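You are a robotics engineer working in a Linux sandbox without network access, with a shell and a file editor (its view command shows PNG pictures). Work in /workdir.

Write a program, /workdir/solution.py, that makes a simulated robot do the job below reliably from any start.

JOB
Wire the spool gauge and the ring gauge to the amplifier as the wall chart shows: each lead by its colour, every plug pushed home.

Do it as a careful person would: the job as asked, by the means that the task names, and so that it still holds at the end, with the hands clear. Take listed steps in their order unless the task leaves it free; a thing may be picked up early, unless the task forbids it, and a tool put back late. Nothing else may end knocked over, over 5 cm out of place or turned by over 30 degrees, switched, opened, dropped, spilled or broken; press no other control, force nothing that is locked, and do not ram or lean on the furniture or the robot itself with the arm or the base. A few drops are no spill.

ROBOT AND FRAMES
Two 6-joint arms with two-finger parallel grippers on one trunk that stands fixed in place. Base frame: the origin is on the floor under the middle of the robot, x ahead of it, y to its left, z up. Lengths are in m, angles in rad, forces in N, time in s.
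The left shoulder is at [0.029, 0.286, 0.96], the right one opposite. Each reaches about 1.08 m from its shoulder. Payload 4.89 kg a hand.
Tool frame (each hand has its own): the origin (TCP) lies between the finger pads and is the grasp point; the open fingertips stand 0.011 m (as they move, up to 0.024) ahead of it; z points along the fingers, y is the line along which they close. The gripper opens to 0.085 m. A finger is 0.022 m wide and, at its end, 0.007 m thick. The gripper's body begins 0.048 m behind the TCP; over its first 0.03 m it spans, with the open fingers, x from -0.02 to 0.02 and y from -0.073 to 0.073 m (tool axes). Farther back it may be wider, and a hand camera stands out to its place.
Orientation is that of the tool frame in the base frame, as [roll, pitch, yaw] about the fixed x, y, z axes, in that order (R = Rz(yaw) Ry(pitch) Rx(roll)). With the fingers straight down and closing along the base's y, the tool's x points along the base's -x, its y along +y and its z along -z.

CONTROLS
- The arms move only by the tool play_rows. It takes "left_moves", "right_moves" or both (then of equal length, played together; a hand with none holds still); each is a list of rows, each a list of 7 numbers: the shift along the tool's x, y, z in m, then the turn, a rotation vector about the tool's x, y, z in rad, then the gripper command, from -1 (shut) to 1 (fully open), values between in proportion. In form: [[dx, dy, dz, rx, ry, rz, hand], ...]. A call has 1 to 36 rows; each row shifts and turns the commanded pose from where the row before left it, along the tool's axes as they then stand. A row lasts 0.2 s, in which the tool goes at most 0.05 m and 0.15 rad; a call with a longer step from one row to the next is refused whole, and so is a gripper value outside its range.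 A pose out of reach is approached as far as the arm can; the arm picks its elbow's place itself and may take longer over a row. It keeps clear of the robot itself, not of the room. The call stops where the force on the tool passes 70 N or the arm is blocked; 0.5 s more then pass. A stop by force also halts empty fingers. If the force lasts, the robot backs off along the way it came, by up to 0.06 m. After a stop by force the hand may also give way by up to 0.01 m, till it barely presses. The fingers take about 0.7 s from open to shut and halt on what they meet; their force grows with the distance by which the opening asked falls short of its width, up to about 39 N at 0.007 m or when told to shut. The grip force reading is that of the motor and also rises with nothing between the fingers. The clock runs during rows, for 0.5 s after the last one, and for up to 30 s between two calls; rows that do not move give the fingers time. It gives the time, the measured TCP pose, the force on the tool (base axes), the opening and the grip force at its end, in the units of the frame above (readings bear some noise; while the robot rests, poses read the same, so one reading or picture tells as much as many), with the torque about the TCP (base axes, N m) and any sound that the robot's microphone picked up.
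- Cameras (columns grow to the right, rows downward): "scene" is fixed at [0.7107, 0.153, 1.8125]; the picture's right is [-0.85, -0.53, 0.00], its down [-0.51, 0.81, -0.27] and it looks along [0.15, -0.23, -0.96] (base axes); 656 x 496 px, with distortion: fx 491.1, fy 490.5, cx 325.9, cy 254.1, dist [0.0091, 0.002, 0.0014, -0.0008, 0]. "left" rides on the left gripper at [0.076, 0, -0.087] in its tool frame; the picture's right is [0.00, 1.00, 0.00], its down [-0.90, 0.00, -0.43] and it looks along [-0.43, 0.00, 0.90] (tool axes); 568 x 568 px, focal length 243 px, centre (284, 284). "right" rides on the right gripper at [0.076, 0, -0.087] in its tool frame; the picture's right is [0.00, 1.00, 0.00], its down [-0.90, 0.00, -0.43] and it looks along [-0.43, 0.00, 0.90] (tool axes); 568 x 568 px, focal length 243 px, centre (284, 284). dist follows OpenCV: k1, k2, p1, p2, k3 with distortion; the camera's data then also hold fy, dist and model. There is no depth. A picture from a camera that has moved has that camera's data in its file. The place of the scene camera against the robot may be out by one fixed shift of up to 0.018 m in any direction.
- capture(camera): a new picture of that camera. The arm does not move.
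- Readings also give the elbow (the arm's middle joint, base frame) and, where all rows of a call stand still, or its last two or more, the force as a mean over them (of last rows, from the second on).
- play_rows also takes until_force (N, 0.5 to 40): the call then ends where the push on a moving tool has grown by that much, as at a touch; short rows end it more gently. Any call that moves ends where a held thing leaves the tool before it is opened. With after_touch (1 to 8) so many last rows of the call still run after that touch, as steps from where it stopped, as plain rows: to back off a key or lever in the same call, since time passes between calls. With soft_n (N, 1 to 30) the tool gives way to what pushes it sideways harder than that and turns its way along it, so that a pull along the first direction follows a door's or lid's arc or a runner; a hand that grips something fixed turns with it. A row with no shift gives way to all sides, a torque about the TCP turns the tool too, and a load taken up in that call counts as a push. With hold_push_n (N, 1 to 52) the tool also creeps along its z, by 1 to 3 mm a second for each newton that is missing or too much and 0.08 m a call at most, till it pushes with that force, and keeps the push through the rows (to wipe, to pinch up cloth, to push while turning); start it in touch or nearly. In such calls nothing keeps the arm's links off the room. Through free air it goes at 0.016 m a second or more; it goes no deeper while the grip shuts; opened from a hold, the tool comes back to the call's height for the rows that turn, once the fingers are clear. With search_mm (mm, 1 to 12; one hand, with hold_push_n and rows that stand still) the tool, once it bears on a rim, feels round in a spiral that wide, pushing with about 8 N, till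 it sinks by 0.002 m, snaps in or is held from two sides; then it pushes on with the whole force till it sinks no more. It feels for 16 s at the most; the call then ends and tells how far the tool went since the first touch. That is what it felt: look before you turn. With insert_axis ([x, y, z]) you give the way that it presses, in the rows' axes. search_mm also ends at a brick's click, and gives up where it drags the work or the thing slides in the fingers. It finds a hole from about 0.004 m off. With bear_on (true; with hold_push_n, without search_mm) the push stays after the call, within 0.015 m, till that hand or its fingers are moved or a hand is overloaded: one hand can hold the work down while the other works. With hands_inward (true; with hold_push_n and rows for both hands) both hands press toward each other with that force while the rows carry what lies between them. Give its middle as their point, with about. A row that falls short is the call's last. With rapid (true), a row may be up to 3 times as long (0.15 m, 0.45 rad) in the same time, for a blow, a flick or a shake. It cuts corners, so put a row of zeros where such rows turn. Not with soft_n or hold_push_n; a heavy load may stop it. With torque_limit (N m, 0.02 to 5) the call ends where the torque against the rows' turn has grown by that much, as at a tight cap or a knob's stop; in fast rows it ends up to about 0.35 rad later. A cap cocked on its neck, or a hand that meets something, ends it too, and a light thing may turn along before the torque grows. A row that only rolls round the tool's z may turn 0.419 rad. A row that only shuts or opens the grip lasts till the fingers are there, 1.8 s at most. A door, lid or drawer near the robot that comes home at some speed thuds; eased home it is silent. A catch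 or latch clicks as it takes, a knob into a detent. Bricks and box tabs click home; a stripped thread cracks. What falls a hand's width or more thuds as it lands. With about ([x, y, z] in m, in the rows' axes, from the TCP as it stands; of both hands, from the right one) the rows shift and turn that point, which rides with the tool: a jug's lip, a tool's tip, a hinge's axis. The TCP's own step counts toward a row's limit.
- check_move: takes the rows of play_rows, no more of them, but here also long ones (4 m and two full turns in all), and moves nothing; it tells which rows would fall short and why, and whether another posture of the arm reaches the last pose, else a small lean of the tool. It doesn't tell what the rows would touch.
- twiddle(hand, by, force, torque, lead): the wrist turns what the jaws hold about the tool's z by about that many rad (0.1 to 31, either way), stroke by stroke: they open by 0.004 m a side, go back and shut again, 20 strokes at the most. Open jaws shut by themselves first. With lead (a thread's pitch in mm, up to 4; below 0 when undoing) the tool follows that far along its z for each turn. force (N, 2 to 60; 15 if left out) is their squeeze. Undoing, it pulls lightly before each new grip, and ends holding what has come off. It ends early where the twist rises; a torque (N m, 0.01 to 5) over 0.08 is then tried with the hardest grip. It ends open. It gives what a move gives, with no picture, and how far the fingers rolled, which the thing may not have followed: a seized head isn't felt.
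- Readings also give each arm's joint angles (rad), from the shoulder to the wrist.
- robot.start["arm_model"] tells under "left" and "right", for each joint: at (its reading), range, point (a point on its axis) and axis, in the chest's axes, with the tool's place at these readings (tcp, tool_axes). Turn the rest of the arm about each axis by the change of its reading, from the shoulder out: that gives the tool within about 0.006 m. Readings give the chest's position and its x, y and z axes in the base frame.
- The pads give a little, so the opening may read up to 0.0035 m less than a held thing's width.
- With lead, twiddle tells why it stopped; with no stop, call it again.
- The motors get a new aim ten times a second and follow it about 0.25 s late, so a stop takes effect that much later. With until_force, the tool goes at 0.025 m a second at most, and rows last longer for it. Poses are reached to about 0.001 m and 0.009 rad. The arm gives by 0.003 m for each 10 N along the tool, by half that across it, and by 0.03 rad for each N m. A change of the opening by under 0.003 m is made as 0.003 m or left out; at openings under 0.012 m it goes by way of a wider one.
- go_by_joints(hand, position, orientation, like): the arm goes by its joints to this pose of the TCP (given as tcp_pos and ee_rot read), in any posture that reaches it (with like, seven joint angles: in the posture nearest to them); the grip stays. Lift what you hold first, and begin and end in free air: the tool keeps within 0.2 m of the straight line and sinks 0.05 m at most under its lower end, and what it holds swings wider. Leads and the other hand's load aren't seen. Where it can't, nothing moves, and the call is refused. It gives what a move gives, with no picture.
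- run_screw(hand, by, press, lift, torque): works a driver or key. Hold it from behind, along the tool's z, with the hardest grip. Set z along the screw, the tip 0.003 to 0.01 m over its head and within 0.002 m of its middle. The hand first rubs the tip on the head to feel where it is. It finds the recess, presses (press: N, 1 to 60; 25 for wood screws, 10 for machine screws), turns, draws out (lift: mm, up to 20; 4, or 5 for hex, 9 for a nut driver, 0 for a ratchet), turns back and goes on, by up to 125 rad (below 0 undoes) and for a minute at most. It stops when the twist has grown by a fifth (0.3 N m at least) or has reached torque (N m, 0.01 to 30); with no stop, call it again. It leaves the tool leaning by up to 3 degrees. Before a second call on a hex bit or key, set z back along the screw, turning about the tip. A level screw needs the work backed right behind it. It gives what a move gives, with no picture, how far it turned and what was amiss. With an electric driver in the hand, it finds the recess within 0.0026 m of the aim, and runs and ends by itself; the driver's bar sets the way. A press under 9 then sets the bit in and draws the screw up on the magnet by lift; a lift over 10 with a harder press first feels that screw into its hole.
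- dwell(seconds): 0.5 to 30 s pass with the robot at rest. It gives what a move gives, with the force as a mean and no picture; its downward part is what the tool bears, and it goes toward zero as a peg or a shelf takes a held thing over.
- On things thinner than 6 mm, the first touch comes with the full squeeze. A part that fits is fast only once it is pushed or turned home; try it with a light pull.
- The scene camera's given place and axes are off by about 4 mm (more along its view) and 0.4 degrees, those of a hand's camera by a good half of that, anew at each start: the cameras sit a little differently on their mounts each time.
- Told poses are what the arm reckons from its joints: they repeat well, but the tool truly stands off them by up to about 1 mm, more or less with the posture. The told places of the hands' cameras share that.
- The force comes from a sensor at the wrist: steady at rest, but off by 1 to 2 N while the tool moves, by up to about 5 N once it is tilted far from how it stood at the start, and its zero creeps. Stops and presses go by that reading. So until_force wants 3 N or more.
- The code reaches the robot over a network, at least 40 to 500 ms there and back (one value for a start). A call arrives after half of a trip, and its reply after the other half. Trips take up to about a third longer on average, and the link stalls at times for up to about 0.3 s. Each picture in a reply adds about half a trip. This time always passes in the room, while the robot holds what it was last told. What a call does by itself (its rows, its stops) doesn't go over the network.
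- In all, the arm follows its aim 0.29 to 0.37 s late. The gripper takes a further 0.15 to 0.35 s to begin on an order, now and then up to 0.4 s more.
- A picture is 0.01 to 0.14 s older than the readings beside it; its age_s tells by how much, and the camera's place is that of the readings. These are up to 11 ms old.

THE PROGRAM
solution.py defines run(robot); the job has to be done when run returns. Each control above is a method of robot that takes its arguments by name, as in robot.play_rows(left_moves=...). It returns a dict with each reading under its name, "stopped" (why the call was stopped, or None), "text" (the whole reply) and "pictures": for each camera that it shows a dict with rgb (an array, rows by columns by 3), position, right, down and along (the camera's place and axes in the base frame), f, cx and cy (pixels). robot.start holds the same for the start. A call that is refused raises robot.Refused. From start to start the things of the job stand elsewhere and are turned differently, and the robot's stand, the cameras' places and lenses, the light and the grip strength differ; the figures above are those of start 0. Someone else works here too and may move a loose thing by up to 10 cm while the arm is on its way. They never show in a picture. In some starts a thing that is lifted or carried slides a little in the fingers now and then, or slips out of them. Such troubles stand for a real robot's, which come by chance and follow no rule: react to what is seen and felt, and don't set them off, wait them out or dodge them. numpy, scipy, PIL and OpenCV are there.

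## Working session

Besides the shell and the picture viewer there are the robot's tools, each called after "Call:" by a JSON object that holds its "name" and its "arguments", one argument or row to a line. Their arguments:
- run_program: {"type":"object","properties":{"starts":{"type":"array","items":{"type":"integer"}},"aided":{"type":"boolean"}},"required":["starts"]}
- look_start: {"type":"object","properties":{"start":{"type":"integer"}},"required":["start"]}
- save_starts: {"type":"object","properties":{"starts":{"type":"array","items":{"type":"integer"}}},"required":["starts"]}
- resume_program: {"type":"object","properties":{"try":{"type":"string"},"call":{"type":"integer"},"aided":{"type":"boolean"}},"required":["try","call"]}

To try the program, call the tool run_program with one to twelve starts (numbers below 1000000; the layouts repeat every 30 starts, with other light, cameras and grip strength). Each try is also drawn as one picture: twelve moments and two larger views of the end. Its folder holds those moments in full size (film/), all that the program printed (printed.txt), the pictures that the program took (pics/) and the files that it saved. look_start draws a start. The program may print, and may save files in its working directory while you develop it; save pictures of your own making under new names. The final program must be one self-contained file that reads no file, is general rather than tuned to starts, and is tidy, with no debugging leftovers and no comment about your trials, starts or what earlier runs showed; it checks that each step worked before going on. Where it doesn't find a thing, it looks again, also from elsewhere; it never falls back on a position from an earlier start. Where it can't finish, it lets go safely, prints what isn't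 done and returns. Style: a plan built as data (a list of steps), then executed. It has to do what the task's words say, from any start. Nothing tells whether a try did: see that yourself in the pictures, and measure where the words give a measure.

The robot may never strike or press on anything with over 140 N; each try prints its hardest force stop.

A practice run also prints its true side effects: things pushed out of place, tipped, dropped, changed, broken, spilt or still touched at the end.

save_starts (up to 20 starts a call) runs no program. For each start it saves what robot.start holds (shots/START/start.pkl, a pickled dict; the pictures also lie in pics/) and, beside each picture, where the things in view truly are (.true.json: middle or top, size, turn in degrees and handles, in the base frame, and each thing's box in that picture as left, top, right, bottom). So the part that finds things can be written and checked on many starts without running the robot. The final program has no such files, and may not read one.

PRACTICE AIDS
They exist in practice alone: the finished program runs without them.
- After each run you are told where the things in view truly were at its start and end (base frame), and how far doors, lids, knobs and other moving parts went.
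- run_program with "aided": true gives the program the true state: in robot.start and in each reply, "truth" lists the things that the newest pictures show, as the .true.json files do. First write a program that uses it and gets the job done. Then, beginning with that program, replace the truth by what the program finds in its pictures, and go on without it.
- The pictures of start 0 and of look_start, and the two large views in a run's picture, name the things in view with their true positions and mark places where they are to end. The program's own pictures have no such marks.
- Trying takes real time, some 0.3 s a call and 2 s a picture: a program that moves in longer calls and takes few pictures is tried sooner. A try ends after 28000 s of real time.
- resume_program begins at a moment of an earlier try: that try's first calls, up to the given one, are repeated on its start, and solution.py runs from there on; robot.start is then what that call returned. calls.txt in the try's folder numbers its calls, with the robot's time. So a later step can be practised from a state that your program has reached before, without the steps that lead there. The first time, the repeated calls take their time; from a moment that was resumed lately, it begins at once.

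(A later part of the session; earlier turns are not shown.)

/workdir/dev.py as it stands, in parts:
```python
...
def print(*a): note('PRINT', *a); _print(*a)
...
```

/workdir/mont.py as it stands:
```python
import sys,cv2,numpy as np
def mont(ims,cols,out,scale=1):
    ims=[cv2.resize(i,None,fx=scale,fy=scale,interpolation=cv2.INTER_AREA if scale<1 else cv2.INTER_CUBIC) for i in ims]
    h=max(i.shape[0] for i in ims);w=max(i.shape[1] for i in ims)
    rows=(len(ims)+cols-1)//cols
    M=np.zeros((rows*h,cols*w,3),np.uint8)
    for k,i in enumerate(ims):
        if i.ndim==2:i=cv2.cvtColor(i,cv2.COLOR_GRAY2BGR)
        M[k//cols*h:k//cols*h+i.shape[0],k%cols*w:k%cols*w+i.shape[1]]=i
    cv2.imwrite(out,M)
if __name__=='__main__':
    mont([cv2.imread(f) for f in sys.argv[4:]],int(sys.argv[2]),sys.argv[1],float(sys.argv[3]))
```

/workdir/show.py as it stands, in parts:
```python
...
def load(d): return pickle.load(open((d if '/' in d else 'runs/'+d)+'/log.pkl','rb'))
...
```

```bash
cd /workdir && ls runs | tail -20 && for d in runs/012_*; do echo "== $d"; grep -E "^# (STEP|DRAW|PRINT)" $d/trace.txt | cut -c1-150 | head -30; grep -E "^# FINAL" $d/trace.txt | awk '{printf "%s:%s ", $3, $4}'; echo; grep -E "^# GAP" $d/trace.txt | awk '{printf "%s ", $3}'; echo; grep -E "^# ERR" $d/trace.txt | cut -c6- | tr '\n' ' '; echo; grep -E "^# depth" $d/trace.txt | awk '{printf "%s ", $3}'; echo; done
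```

```text
009_start13
009_start15
009_start16
009_start17
009_start2
009_start3
009_start4
009_start5
009_start6
009_start8
009_start9
010_start0
010_start5
011_start0
012_start33
012_start36
012_start38
012_start40
012_start42
012_start45
== runs/012_start33
# STEP yellow [(-70,410) (-70,355)] [P(-123,269,20d,0.90) P(-103,223,21d,0.88)]
# STEP yellow [(-70,355)] [P(-99,234,-41d,0.91)]
# STEP red [A (-60,220)] [P(-71,175,-16d,0.87) P(-85,128,-14d,0.89)]
# STEP red [(-60,220)] [P(-83,129,-31d,0.89)]
# STEP blue [C 1] [P(-62,85,7d,0.90) P(-57,38,7d,0.90)]
# STEP blue [1] [P(-54,41,-22d,0.89)]
# STEP white [(-60,25) (-60,-30)] [P(-113,-83,14d,0.93) P(-101,-123,17d,0.91)]
# STEP white [(-60,-30)] [P(-74,-130,-11d,0.91)]
# STEP green [5 D] [P(-83,-202,-45d,0.79) P(-119,-240,-50d,0.78)]
# STEP green [D] [P(-120,-240,-55d,0.81)]
# STEP white [4 (-60,-133)] [P(-62,23,19d,0.89) P(-41,-26,16d,0.87)]
# STEP white [4] [P(-59,22,30d,0.86)]
# STEP white [E] [P(-56,-132,-14d,0.89)]
# STEP red [2] [P(-50,215,-6d,0.88)]
# STEP yellow [B 3] [P(-69,409,14d,0.89) P(-69,355,4d,0.90)]
# STEP yellow [B] [P(-91,281,66d,0.90)]
# PRINT [1 2 3 4 5 A B C D E]
A:0.0002 B:0.0002 C:0.0006 2:0.0004 3:0.0002 1:0.0004 5:0.0004 D:0.0008 E:-0.0000 4:0.0008 
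0.0008 0.0006 0.0006 0.0004 0.0008 0.0008 -0.0000 0.0008 0.0006 0.0006 
 [-0.8264 1.0064]  [-0.4530 0.3704]  [-0.0562 0.3556]  [-0.8107 0.0515]  [-0.1126 0.7137]  [-0.1378 -0.8076]  [0.3399 0.3245]  [-0.5204 0.7475]  [-1.3042 1.4305]  [-1.0604 -0.0655] 
0.0156 0.0166 0.0158 0.0135 0.0118 0.0120 0.0119 0.0155 0.0131 0.0131 
== runs/012_start36
# STEP yellow [(-70,410) (-70,355)] [P(-83,264,-7d,0.89) P(-91,215,-10d,0.85)]
# STEP yellow [(-70,355)] [P(-89,218,-39d,0.88)]
# STEP red [A (-60,220)] [P(-149,121,-6d,0.92) P(-155,73,-6d,0.91)]
# STEP red [(-60,220)] [P(-147,77,-67d,0.92)]
# STEP blue [C 1] [P(-67,17,17d,0.75) P(-55,-29,14d,0.81)]
# STEP blue [1] [P(-52,-23,-38d,0.79)]
# STEP white [(-60,25) (-60,-30)] [P(-133,-65,17d,0.94) P(-122,-113,15d,0.92)]
# STEP white [(-60,-30)] [P(-121,-111,10d,0.94)]
# STEP green [5 D] [P(-55,-86,34d,0.85) P(-34,-129,25d,0.82)]
# STEP green [5] [P(-55,-86,30d,0.85)]
# STEP white [4 (-60,-133)] [P(-64,24,10d,0.90) P(-57,-30,2d,0.89)]
# STEP white [4] [P(-63,22,27d,0.85)]
# STEP white [E] [P(-57,-134,-5d,0.90)]
# STEP red [2] [P(-55,217,-3d,0.86)]
# STEP yellow [B 3] [P(-69,410,19d,0.80) P(-69,357,9d,0.81)]
# STEP yellow [B] [P(-91,282,67d,0.89)]
# PRINT [1 2 3 4 5 A B C D E]
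A:0.0008 B:0.0010 C:0.0010 2:0.0006 3:0.0006 1:0.0010 5:0.0008 D:0.0004 4:-0.0002 E:-0.0002 
0.0010 0.0011 0.0011 0.0006 0.0008 0.0004 -0.0000 0.0006 0.0006 0.0008 
 [-0.2919 0.2387]  [-0.4010 0.9238]  [-0.7537 1.5394]  [-0.2568 0.8106]  [-0.3459 0.5804]  [-0.6114 1.4318]  [0.4194 0.5324]  [-0.4024 0.9271]  [-0.0719 1.2404]  [-0.3074 1.1360] 
0.0153 0.0153 0.0150 0.0159 0.0159 0.0157 0.0130 0.0157 0.0148 0.0119 
== runs/012_start38
# STEP yellow [(-70,410) (-70,355)] [P(-154,251,-5d,0.93) P(-159,203,-6d,0.92)]
# STEP yellow [(-70,355)] [P(-153,206,-58d,0.93)]
# STEP red [A (-60,220)] [P(-134,112,-30d,0.93) P(-160,71,-32d,0.94)]
# STEP red [(-60,220)] [P(-159,71,-32d,0.94)]
# STEP blue [C 1] [P(-57,136,8d,0.83) P(-51,88,7d,0.86)]
# STEP blue [1] [P(-38,94,-31d,0.84)]
# STEP white [(-60,25) (-60,-30)] [P(-93,-68,-11d,0.90) P(-103,-115,-13d,0.91)]
# STEP white [(-60,-30)] [P(-101,-114,-30d,0.90)]
# STEP green [5 D] [P(-137,-209,15d,0.90) P(-125,-255,14d,0.89)]
# STEP green [D] [P(-115,-251,-53d,0.88)]
# STEP white [4 (-60,-133)] [P(-60,26,2d,0.89) P(-62,-30,0d,0.90)]
# STEP white [4] [P(-58,22,27d,0.86)]
# STEP white [E] [P(-56,-132,-13d,0.90)]
# STEP red [2] [P(-55,219,-2d,0.88)]
# STEP yellow [B 3] [P(-71,409,8d,0.89) P(-71,355,0d,0.87)]
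# STEP yellow [B] [P(-88,276,71d,0.93)]
# PRINT [1 2 3 4 5 A B C D E]
A:0.0004 B:0.0006 C:0.0006 2:0.0004 3:-0.0000 1:0.0006 5:0.0006 D:0.0006 E:0.0002 4:0.0000 
0.0011 0.0006 0.0010 0.0011 0.0011 0.0008 0.0006 0.0006 0.0006 0.0010 
 [0.2413 0.0988]  [-1.1117 1.2518]  [-0.3159 1.1800]  [-0.6869 0.2651]  [-0.2377 -0.0984]  [-0.9946 1.4405]  [-0.1094 0.6832]  [-1.2061 3.6365]  [-0.3536 0.5962]  [0.2413 0.0981] 
0.0094 0.0114 0.0106 0.0110 0.0100 0.0116 0.0110 0.0109 0.0107 0.0104 
== runs/012_start40
# STEP yellow [(-70,410) (-70,355)] [P(-52,253,-34d,0.89) P(-80,213,-36d,0.89)]
# STEP yellow [(-70,355)] [P(-79,214,-39d,0.90)]
# STEP red [A (-60,220)] [P(-86,116,-25d,0.87) P(-107,72,-26d,0.90)]
# STEP red [(-60,220)] [P(-105,74,-50d,0.91)]
# STEP blue [C 1] [P(-79,11,-12d,0.90) P(-89,-36,-12d,0.90)]
# STEP blue [1] [P(-86,-34,-50d,0.91)]
# STEP white [(-60,25) (-60,-30)] [P(-85,-82,14d,0.91) P(-73,-129,13d,0.88)]
# STEP white [(-60,-30)] [P(-70,-126,-23d,0.90)]
# STEP green [5 D] [P(-101,-199,18d,0.90) P(-86,-245,17d,0.86)]
# STEP green [D] [P(-81,-240,-40d,0.86)]
# STEP white [4 (-60,-133)] [P(-58,24,14d,0.90) P(-59,-30,6d,0.88)]
# STEP white [4] [P(-57,23,27d,0.85)]
# STEP white [E] [P(-58,-132,-13d,0.90)]
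# STEP red [2] [P(-51,216,-5d,0.87)]
# STEP yellow [B 3] [P(-69,409,21d,0.87) P(-69,356,9d,0.88)]
# STEP yellow [B 3] [P(-107,269,64d,0.70) P(-83,-1,-33d,0.88)]
# STEP yellow [B] [P(-109,262,59d,0.93)]
# PRINT [1 2 3 4 5 A B C D E]
A:0.0008 B:0.0006 C:0.0008 2:0.0004 3:0.0006 1:0.0010 5:0.0004 D:0.0002 E:-0.0035 4:0.0002 
0.0008 0.0010 0.0013 0.0008 0.0008 0.0006 0.0006 0.0004 0.0008 0.0008 
 [-0.8928 0.7337]  [-0.2044 0.4682]  [0.0000 0.0000]  [-0.6352 0.8303]  [-1.0140 0.8513]  [-0.2511 0.7875]  [0.3243 0.3089]  [-0.1502 0.1225]  [0.4608 0.1867]  [-0.5086 0.7236] 
0.0110 0.0100 0.0096 0.0105 0.0103 0.0096 0.0090 0.0097 0.0085 0.0099 
== runs/012_start42
# STEP yellow [(-70,410) (-70,355)] [P(-160,243,8d,0.93) P(-154,195,8d,0.92)]
# STEP yellow [(-70,355)] [P(-147,201,-60d,0.94)]
# STEP red [A (-60,220)] [P(-131,132,15d,0.93) P(-122,85,16d,0.93)]
# STEP red [(-60,220)] [P(-114,52,-15d,0.93)]
# STEP blue [C 1] [P(-143,220,51d,0.85) P(-87,-12,-10d,0.89)]
# STEP blue [1] [P(-81,-16,-22d,0.88)]
# STEP white [(-60,25) (-60,-30)] [P(-30,55,-15d,0.83) P(-130,-100,-27d,0.88)]
# STEP white [(-60,-30)] [P(-130,-100,-27d,0.88)]
# STEP green [5 D] [P(-61,-124,-8d,0.84) P(-73,-170,-14d,0.82)]
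# STEP green [D] [P(-73,-170,-15d,0.81)]
# STEP white [4 (-60,-133)] [P(-46,24,-20d,0.87) P(-59,-30,-15d,0.87)]
# STEP white [4] [P(-32,28,-16d,0.88)]
# STEP white [E] [P(-64,-122,-43d,0.87)]
# STEP red [2] [P(-53,215,9d,0.89)]
# STEP yellow [B 3] [P(-71,409,10d,0.90) P(-71,355,2d,0.90)]
# STEP yellow [B] [P(-90,277,70d,0.93)]
# PRINT [1 2 3 4 5 A B C D E]
A:0.0008 B:0.0008 C:0.0008 2:0.0004 3:0.0006 1:0.0008 5:0.0008 D:0.0010 E:-0.0000 4:-0.0002 
0.0006 0.0004 0.0004 0.0004 0.0008 0.0002 0.0002 0.0004 0.0004 0.0006 
 [0.1488 -0.1226]  [-0.1587 0.1320]  [-0.6478 3.3836]  [-0.1537 0.1320]  [-0.2080 0.4873]  [0.1095 -3.0569]  [-1.9131 -7.9388]  [-0.0553 0.3450]  [0.3326 0.3180]  [-1.0064 0.5383] 
0.0096 0.0149 0.0105 0.0099 0.0102 0.0115 0.0158 0.0102 0.0098 0.0114 
== runs/012_start45
# STEP yellow [(-70,410) (-70,355)] [P(-143,235,-30d,0.91) P(-166,193,-29d,0.89)]
# STEP yellow [(-70,355)] [P(-166,192,-42d,0.89)]
# STEP red [A (-60,220)] [P(-82,182,-63d,0.88) P(-128,162,-68d,0.91)]
# STEP red [(-60,220)] [P(-129,162,-67d,0.91)]
# STEP blue [C 1] [P(-97,57,-15d,0.84) P(-109,10,-15d,0.85)]
# STEP blue [1] [P(-106,12,-46d,0.83)]
# STEP white [(-60,25) (-60,-30)] [P(-128,-49,-9d,0.92) P(-136,-96,-9d,0.92)]
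# STEP white [(-60,-30)] [P(-132,-94,-37d,0.89)]
# STEP green [5 D] [P(-53,-232,7d,0.86) P(-49,-280,4d,0.68)]
# STEP green [D] [P(-45,-275,-33d,0.77)]
# STEP white [4 (-60,-133)] [P(-61,25,-1d,0.90) P(-60,-30,0d,0.91)]
# STEP white [4] [P(-59,22,26d,0.90)]
# STEP white [E] [P(-58,-132,-12d,0.90)]
# STEP red [2] [P(-58,219,-19d,0.86)]
# STEP yellow [B 3] [P(-91,389,45d,0.85) P(-83,266,49d,0.92)]
# STEP yellow [B] [P(-90,296,79d,0.90)]
# PRINT [1 2 3 4 5 A B C D E]
A:0.0010 B:0.0012 C:0.0014 2:0.0008 3:0.0008 1:0.0012 5:0.0010 D:0.0008 4:-0.0027 E:-0.0029 
0.0008 0.0011 0.0010 0.0010 0.0008 0.0006 0.0008 0.0006 0.0006 0.0008 
 [-0.2945 2.7301]  [-0.0556 0.3483]  [-0.2032 0.4689]  [-0.4809 0.6962]  [-1.1646 1.6276]  [-0.7755 3.3891]  [-0.1938 0.4446]  [-0.7596 4.1565]  [0.5753 -1.0742]  [-0.4413 0.3671] 
0.0099 0.0109 0.0102 0.0106 0.0130 0.0109 0.0095 0.0099 0.0106 0.0100 
```

```bash
cd /workdir && ls runs/012_start40 && cat show.py
```

```text
calls.txt
film
film.png
log.pkl
pics
printed.txt
solution.py
trace.txt
import sys,pickle
from lib import *
from mont import mont
def load(d): return pickle.load(open((d if '/' in d else 'runs/'+d)+'/log.pkl','rb'))
def view(e):
    rgb=cv2.imdecode(np.frombuffer(e['png'],np.uint8),1)
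    return View(dict(rgb=rgb,f=e['f'],cx=e['cx'],cy=e['cy']),e['position'],e['axes'],e['mount'],e['mat'])
def top(e,cell=0.001,h=0.34,w=0.42,x0=0.03,y0=None):
    v=view(e);y0=e['tcp'][1] if y0 is None else y0
    P=grid(np.array([x0,y0+w/2,0.006]),np.arange(0,h,cell),-AHEAD,np.arange(0,w,cell),-LEFT)
    return np.ascontiguousarray((v.sample(P)*v.sees(P)[...,None]*125)[...,::-1].clip(0,255).astype(np.uint8))
def label(im,t):
    im=np.ascontiguousarray(im);cv2.putText(im,str(t),(3,14),0,0.5,(0,255,255),1);return im
def crop(e,box=(200,400,204,364)):
    return (view(e).rgb[box[0]:box[1],box[2]:box[3],::-1]*150).clip(0,255).astype(np.uint8)
if __name__=='__main__':
    mode,d=sys.argv[1:3];L=load(d);idx=[int(a) for a in sys.argv[3:]]
    if mode=='over':
        idx=idx or [k for k,e in enumerate(L) if e['tag']=='overview']
        mont([label(top(L[k]),k) for k in idx],min(5,len(idx)),'tmp/a.png',0.85 if len(idx)>4 else 1.1)
    if mode=='crop':
        mont([label(crop(L[k]),k) for k in idx],min(8,len(idx)),'tmp/a.png',1.4)
    if mode=='full':
        mont([label(crop(L[k],(0,568,0,568))[::-1,::-1],k) for k in idx],min(3,len(idx)),'tmp/a.png',1)
```

View /workdir/runs/012_start42/film.png

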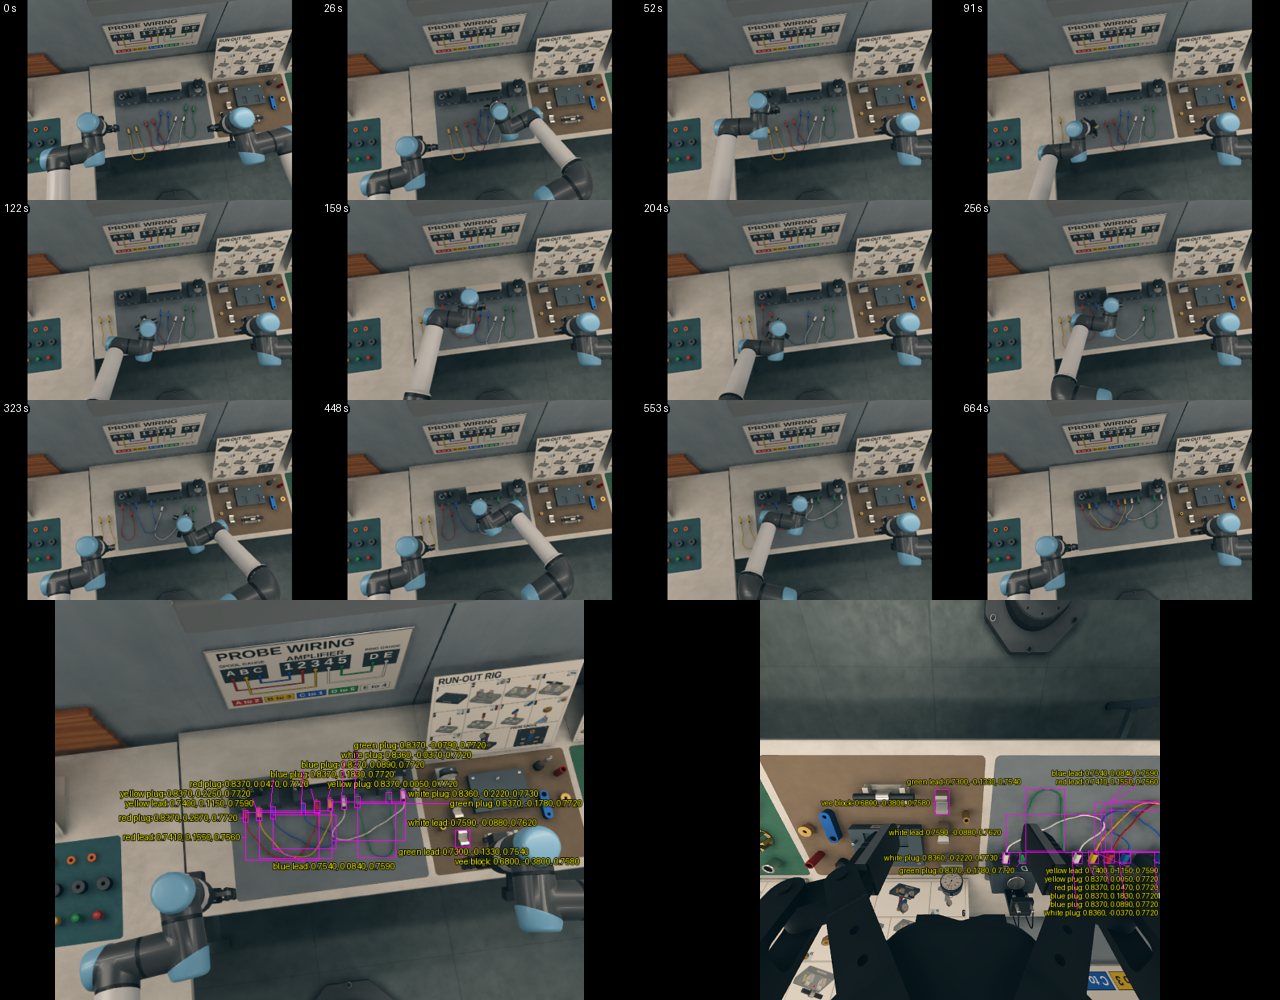

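```bash
cd /workdir && sed -n 14,70p runs/012_start33/trace.txt | cut -c1-200
```

```text
14 look 5 calibrate
15 r t26 calibrate [-50.4 -49.7  74.8] F[ 0.6 -1.1 -0.2] o24.1   
16 look 6 calibrate
17 r t28 use [-47.6 -52.3 189.8] F[ 1.3 -0.6 -1. ] o24.1   
18 r t31 stand_by [-270.  -445.9  279.8] F[0.  0.2 0.1] o24.1   
19 l t34 calibrate [-100.6  129.4  124.1] F[-0.6  0.2  0.1] o23.7   
20 look 7 calibrate
21 l t36 calibrate [-59.8  50.3  94.9] F[-1.5  0.   0.3] o23.7   
22 look 8 calibrate
23 l t40 calibrate [-59.8 130.1  94.8] F[-0.5  0.   0.4] o23.7   
24 look 9 calibrate
25 l t44 calibrate [-59.9 130.4  95. ] F[-2.2 -0.7  0.9] o23.7   
26 look 10 calibrate
27 l t46 calibrate [-50.1 199.7  75.3] F[-1.7 -0.8  0.6] o23.7   
28 look 11 calibrate
29 l t48 calibrate [-50.6  49.8  74.3] F[-1.3 -0.2  0.6] o23.7   
30 look 12 calibrate
31 l t51 look_down [-90.  220.6 190.5] F[-0.3 -0.3  0.5] o85.2   
32 look 13 look_down
# STEP yellow [(-70,410) (-70,355)] [P(-123,269,20d,0.90) P(-103,223,21d,0.88)]
33 l t54 pick [-130.8  265.9   85.2] F[-0.9 -0.7  0.6] o23.7   
34 look 14 pick
# P(-122,268,19d,0.86) 0.0008
35 l t56 pick [-130.3  265.    70. ] F[-0.9 -0.3  0.5] o23.7 until_=5  
36 l t58 lower [-130.3  265.3   41.7] F[-1.2 -0.1  0.6] o23.7 until_=5  
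37 l t60 lower [-129.9  265.1   27.7] F[-0.6  0.   0.4] o23.7 until_=4  
38 l t62 pick [-129.9  265.1   27.6] F[-0.2  0.2  0.4] o12.3   
39 l t65 carry [-130.1  265.2   84.9] F[-1.2 -0.2 -0.2] o12.3 until_=6  
40 l t72 carry [-79.1 409.8  86. ] F[-0.9 -0.4 -0.2] o12.3 until_=6  
41 l t75 lower [-79.1 410.5  42.1] F[-0.7 -0.2  0.7] o12.3 until_=5  
42 l t77 lower [-78.7 410.6  29. ] F[-1.2 -0.1  0.6] o12.3 until_=4  
43 l t78 let_go [-78.7 410.6  29. ] F[-0.9 -0.1  0.8] o24.4   
44 l t80 let_go [-78.7 410.3  85.2] F[-1.2 -0.3 -0.1] o24.4   
45 l t82 look_down [-91.1 223.  190.1] F[-0.1 -0.3 -0.1] o85.2   
46 look 15 look_down
# STEP yellow [(-70,355)] [P(-99,234,-41d,0.91)]
47 l t85 pick [-106.3  239.6   84.7] F[-0.9 -0.6  0.5] o24.4   
48 look 16 pick
# P(-99,233,-42d,0.87) 0.0003
49 l t87 pick [-105.5  239.1   70.1] F[-0.7 -0.5  0.8] o24.4 until_=5  
50 l t89 lower [-105.7  239.4   41.3] F[-0.9 -0.6  0.9] o24.4 until_=5  
51 l t91 lower [-105.5  239.2   27.8] F[-0.7 -0.2  0.3] o24.4 until_=4  
52 l t93 pick [-105.6  239.2   27.8] F[-0.8 -0.2  0.3] o12.3   
53 l t96 carry [-105.6  239.4   85.2] F[-0.7 -0.2  0. ] o12.3 until_=6  
54 l t101 carry [-79.3 355.3  84.6] F[-0.9 -0.6  0.1] o12.3 until_=6  
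55 l t104 lower [-78.7 355.   43.4] F[-1.2  0.   0.2] o12.3 until_=5  
56 l t106 lower [-78.5 355.3  29. ] F[-1.1 -0.1  0.8] o12.3 until_=4  
57 l t108 let_go [-78.4 355.4  29. ] F[-1.  -0.3  0.8] o24.4   
58 l t109 let_go [-79.  355.   84.7] F[-0.9 -0.2 -0.2] o24.4   
59 l t111 look_down [-89.9 150.5 190.4] F[-0.4 -0.5 -0.2] o85.2   
60 look 17 look_down
# STEP red [A (-60,220)] [P(-71,175,-16d,0.87) P(-85,128,-14d,0.89)]
61 l t114 pick [-79.5 177.   86. ] F[-0.8 -0.6  0.2] o23.7   
62 look 18 pick
# P(-70,174,-17d,0.87) 0.0000
63 l t116 pick [-78.4 176.3  70.2] F[-1.  -0.5  0. ] o23.7 until_=5  
64 l t118 lower [-78.5 176.4  41. ] F[-0.8 -0.1  0.9] o23.7 until_=5  
```

```bash
cd /workdir && for d in runs/012_start33 runs/012_start36 runs/012_start38; do echo "== $d"; grep -E " push " $d/trace.txt | cut -c1-170 | head -14; done; echo; for d in runs/012_*; do echo "== $d"; grep -E " push " $d/trace.txt | grep -i snap | grep -oE "until_=[0-9]+" | sort | uniq -c | tr '\n' ' '; echo; grep -E " (carry|lower|pick|insert) " $d/trace.txt | grep -E "until_=[0-9]+ [a-z]" | cut -c1-150 | head; done
```

```text
== runs/012_start33
72 l t138 push [-21.1 262.5  52.9] F[-4.3  1.   1.4] o12.3 until_=28 stopped in row 18 (left hand): the force on the tool changed by as much as was asked; the commanded p
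73 l t141 push [-16.3 262.4  52.4] F[-4.2  1.4  1.4] o12.3 until_=34 stopped in row 12 (left hand): the force on the tool changed by as much as was asked; the commanded p
105 l t202 push [-23.1 178.   52.8] F[-4.9  0.6  0.3] o12.3 until_=28 stopped in row 17 (left hand): the force on the tool changed by as much as was asked; the commanded 
106 l t206 push [-16.2 178.2  52. ] F[-3.2  0.7  2.5] o12.3 until_=34 stopped in row 13 (left hand): the force on the tool changed by as much as was asked; the commanded 
124 l t238 push [-22.   84.5  52.9] F[-2.   0.8  0. ] o12.3 until_=28 stopped in row 17 (left hand): the force on the tool changed by as much as was asked; the commanded 
125 l t241 push [-16.1  84.1  52.1] F[-5.1  2.1  3. ] o12.3 until_=34 stopped in row 13 (left hand): the force on the tool changed by as much as was asked; the commanded 
173 r t338 push [-21.  -84.1  53.7] F[-1.5 -1.5 -1.6] o12.3 until_=28 stopped in row 18 (right hand): the force on the tool changed by as much as was asked; the commanded
174 r t341 push [-18.2 -84.2  53.3] F[ 0.1 -1.2  1.8] o12.3 until_=34 stopped in row 10 (right hand): the force on the tool changed by as much as was asked; the commanded
192 r t374 push [ -21.9 -183.    52.9] F[-0.6 -1.4 -0.7] o12.3 until_=28 stopped in row 17 (right hand): the force on the tool changed by as much as was asked; the comman
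193 r t377 push [ -20.1 -183.2   52.8] F[-1.7 -1.4 -0.2] o12.3 until_=34 stopped in row 10 (right hand): the force on the tool changed by as much as was asked; the comman
227 l t442 push [-22.  -41.7  53.1] F[-2.1  1.1 -0.2] o12.3 until_=28 stopped in row 17 (left hand): the force on the tool changed by as much as was asked; the commanded 
228 l t445 push [-20.1 -41.7  52.8] F[2.7 0.2 0.7] o12.3 until_=34 stopped in row 10 (left hand): the force on the tool changed by as much as was asked; the commanded pos
247 r t483 push [ -22.5 -227.2   53.2] F[-1.  -1.3 -1.2] o12.3 until_=28 stopped in row 17 (right hand): the force on the tool changed by as much as was asked; the comman
248 r t485 push [ -20.4 -227.    52.8] F[ 1.3 -1.3  1.4] o12.3 until_=34 stopped in row 9 (right hand): the force on the tool changed by as much as was asked; the command
== runs/012_start36
72 l t148 push [-21.3 261.4  53.2] F[-2.9  0.6 -0.4] o12.3 until_=28 stopped in row 17 (left hand): the force on the tool changed by as much as was asked; the commanded p
73 l t152 push [-16.3 261.6  52.8] F[-2.7  0.   1.6] o12.3 until_=34 stopped in row 12 (left hand): the force on the tool changed by as much as was asked; the commanded p
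105 l t224 push [-21.5 177.5  53.4] F[-3.2 -1.3 -0.6] o12.3 until_=28 stopped in row 17 (left hand): the force on the tool changed by as much as was asked; the commanded 
106 l t227 push [-16.4 177.8  52.8] F[-4.1 -1.   2. ] o12.3 until_=34 stopped in row 12 (left hand): the force on the tool changed by as much as was asked; the commanded 
124 l t264 push [-20.3  83.7  53.6] F[-4.6 -0.1  0.4] o12.3 until_=28 stopped in row 18 (left hand): the force on the tool changed by as much as was asked; the commanded 
125 l t267 push [-16.1  83.8  52.9] F[-1.5  0.3  1.5] o12.3 until_=34 stopped in row 12 (left hand): the force on the tool changed by as much as was asked; the commanded 
173 r t365 push [ -21.1 -183.3   53.6] F[-1.7 -0.7  0. ] o12.3 until_=28 stopped in row 17 (right hand): the force on the tool changed by as much as was asked; the comman
174 r t368 push [ -15.7 -183.4   52.9] F[-6.3 -1.9  2.6] o12.3 until_=34 stopped in row 12 (right hand): the force on the tool changed by as much as was asked; the comman
192 r t401 push [-22.  -84.2  53.3] F[-2.6 -0.8 -0.1] o12.3 until_=28 stopped in row 18 (right hand): the force on the tool changed by as much as was asked; the commanded
193 r t404 push [-16.4 -84.2  52.5] F[-4.7 -2.4 -0.2] o12.3 until_=34 stopped in row 12 (right hand): the force on the tool changed by as much as was asked; the commanded
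225 r t469 push [-20.3 -42.2  54. ] F[-1.7 -1.3 -0.8] o12.3 until_=28 stopped in row 18 (right hand): the force on the tool changed by as much as was asked; the commanded
226 r t473 push [-15.9 -42.   53.3] F[-5.6 -3.3  2.9] o12.3 until_=34 stopped in row 12 (right hand): the force on the tool changed by as much as was asked; the commanded
244 r t508 push [ -21.8 -227.4   53.9] F[-1.6 -0.8 -1.2] o12.3 until_=28 stopped in row 17 (right hand): the force on the tool changed by as much as was asked; the comman
245 r t511 push [ -19.2 -227.2   53.4] F[ 1.1 -1.   1.6] o12.3 until_=34 stopped in row 10 (right hand): the force on the tool changed by as much as was asked; the comman
== runs/012_start38
72 l t135 push [-23.  261.7  53.2] F[-1.6  0.8  2.1] o12.4 until_=28 stopped in row 16 (left hand): the force on the tool changed by as much as was asked; the commanded p
73 l t138 push [-22.5 261.8  53.1] F[-4.5  0.6  1.7] o12.4 until_=34 stopped in row 9 (left hand): the force on the tool changed by as much as was asked; the commanded po
105 l t196 push [-21.  177.7  53.3] F[-4.4  1.9  0.2] o12.4 until_=28 stopped in row 18 (left hand): the force on the tool changed by as much as was asked; the commanded 
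106 l t199 push [-20.4 177.9  53.5] F[-5.5  1.7  3.3] o12.4 until_=34 stopped in row 9 (left hand): the force on the tool changed by as much as was asked; the commanded p
124 l t227 push [-21.9  83.7  53.9] F[-3.6  1.9  0.6] o12.4 until_=28 stopped in row 18 (left hand): the force on the tool changed by as much as was asked; the commanded 
125 l t230 push [-21.5  83.8  53.4] F[-2.7  1.3 -0.4] o12.4 until_=34 stopped in row 10 (left hand): the force on the tool changed by as much as was asked; the commanded 
177 r t326 push [-21.4 -84.1  53.5] F[-3.2  1.8  0.5] o12.4 until_=28 stopped in row 18 (right hand): the force on the tool changed by as much as was asked; the commanded
178 r t328 push [-20.9 -84.   53. ] F[-5.2  1.   0.9] o12.4 until_=34 stopped in row 10 (right hand): the force on the tool changed by as much as was asked; the commanded
196 r t360 push [ -22.  -183.1   53.1] F[-4.3  1.2  1.2] o12.4 until_=28 stopped in row 17 (right hand): the force on the tool changed by as much as was asked; the comman
197 r t362 push [ -21.6 -182.9   52.1] F[-1.   0.7 -0.6] o12.4 until_=34 stopped in row 9 (right hand): the force on the tool changed by as much as was asked; the command
229 r t419 push [-21.1 -42.1  53.1] F[-5.   0.8  0.4] o12.4 until_=28 stopped in row 18 (right hand): the force on the tool changed by as much as was asked; the commanded
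230 r t421 push [-20.8 -42.3  52.7] F[-4.9  0.9  0.2] o12.4 until_=34 stopped in row 10 (right hand): the force on the tool changed by as much as was asked; the commanded
248 r t452 push [ -21.4 -227.1   53. ] F[-5.1  0.7  0.6] o12.4 until_=28 stopped in row 17 (right hand): the force on the tool changed by as much as was asked; the comman
249 r t455 push [ -20.8 -226.9   52.5] F[-4.9  0.4  1.5] o12.4 until_=34 stopped in row 10 (right hand): the force on the tool changed by as much as was asked; the comman

== runs/012_start33
     10 until_=28 
== runs/012_start36
     10 until_=28 
== runs/012_start38
     10 until_=28 
== runs/012_start40
     10 until_=28 
== runs/012_start42
     10 until_=28 
== runs/012_start45
     10 until_=28 
```

```bash
cd /workdir && grep -E " push " runs/012_start33/trace.txt | head -2 | cut -c60-600; python - <<'E'
from show import *
L=load('012_start33')
for k,e in enumerate(L):
    if e['tag'] in('release_at',):
        print(k,[(t['name'][:3],t['centre']) for t in e['truth'] if t['centre'][2]>0.765][:4])
print(L[-1]['truth'][0])
print([ (k,e['tag']) for k,e in enumerate(L)][17:26])
E
python show.py crop 012_start33 19 20 26 27 30 31
```

```text
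until_=28 stopped in row 18 (left hand): the force on the tool changed by as much as was asked; the commanded pose now lies on the row's line, as far along as the tool got heard: snap
until_=34 stopped in row 12 (left hand): the force on the tool changed by as much as was asked; the commanded pose now lies on the row's line, as far along as the tool got 
20 [('red', [0.837, 0.367, 0.772])]
26 [('red', [0.837, 0.367, 0.772]), ('blu', [0.837, 0.283, 0.772])]
30 [('red', [0.837, 0.367, 0.772]), ('blu', [0.837, 0.283, 0.772]), ('blu', [0.837, 0.189, 0.772])]
38 [('red', [0.837, 0.367, 0.772]), ('blu', [0.837, 0.283, 0.772]), ('blu', [0.837, 0.189, 0.772]), ('gre', [0.837, 0.021, 0.772])]
42 [('red', [0.837, 0.367, 0.772]), ('blu', [0.837, 0.283, 0.772]), ('blu', [0.837, 0.189, 0.772]), ('gre', [0.837, 0.021, 0.772])]
48 [('red', [0.837, 0.367, 0.772]), ('blu', [0.837, 0.283, 0.772]), ('blu', [0.837, 0.189, 0.772]), ('whi', [0.837, 0.063, 0.772])]
52 [('red', [0.837, 0.367, 0.772]), ('blu', [0.837, 0.283, 0.772]), ('blu', [0.837, 0.189, 0.772]), ('whi', [0.837, 0.063, 0.772])]
56 [('red', [0.837, 0.367, 0.772]), ('red', [0.837, 0.147, 0.772]), ('blu', [0.837, 0.283, 0.772]), ('blu', [0.837, 0.189, 0.772])]
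60 [('yel', [0.837, 0.105, 0.772]), ('red', [0.837, 0.367, 0.772]), ('red', [0.837, 0.147, 0.772]), ('blu', [0.837, 0.283, 0.772])]
65 [('yel', [0.837, 0.325, 0.772]), ('yel', [0.837, 0.105, 0.772]), ('red', [0.837, 0.367, 0.772]), ('red', [0.837, 0.147, 0.772])]
{'name': 'yellow plug', 'centre': [0.837, 0.325, 0.772], 'size': [0.012, 0.012, 0.046], 'yaw': 90.0, 'tilt': 90, 'foot_top_z': [0.766, 0.778], 'local': array([-0.01318664,  0.22069135,  0.03248463])}
[(17, 'look_down'), (18, 'pick'), (19, 'insert'), (20, 'release_at'), (21, 'look_down'), (22, 'pick'), (23, 'look_down'), (24, 'pick'), (25, 'insert')]
```

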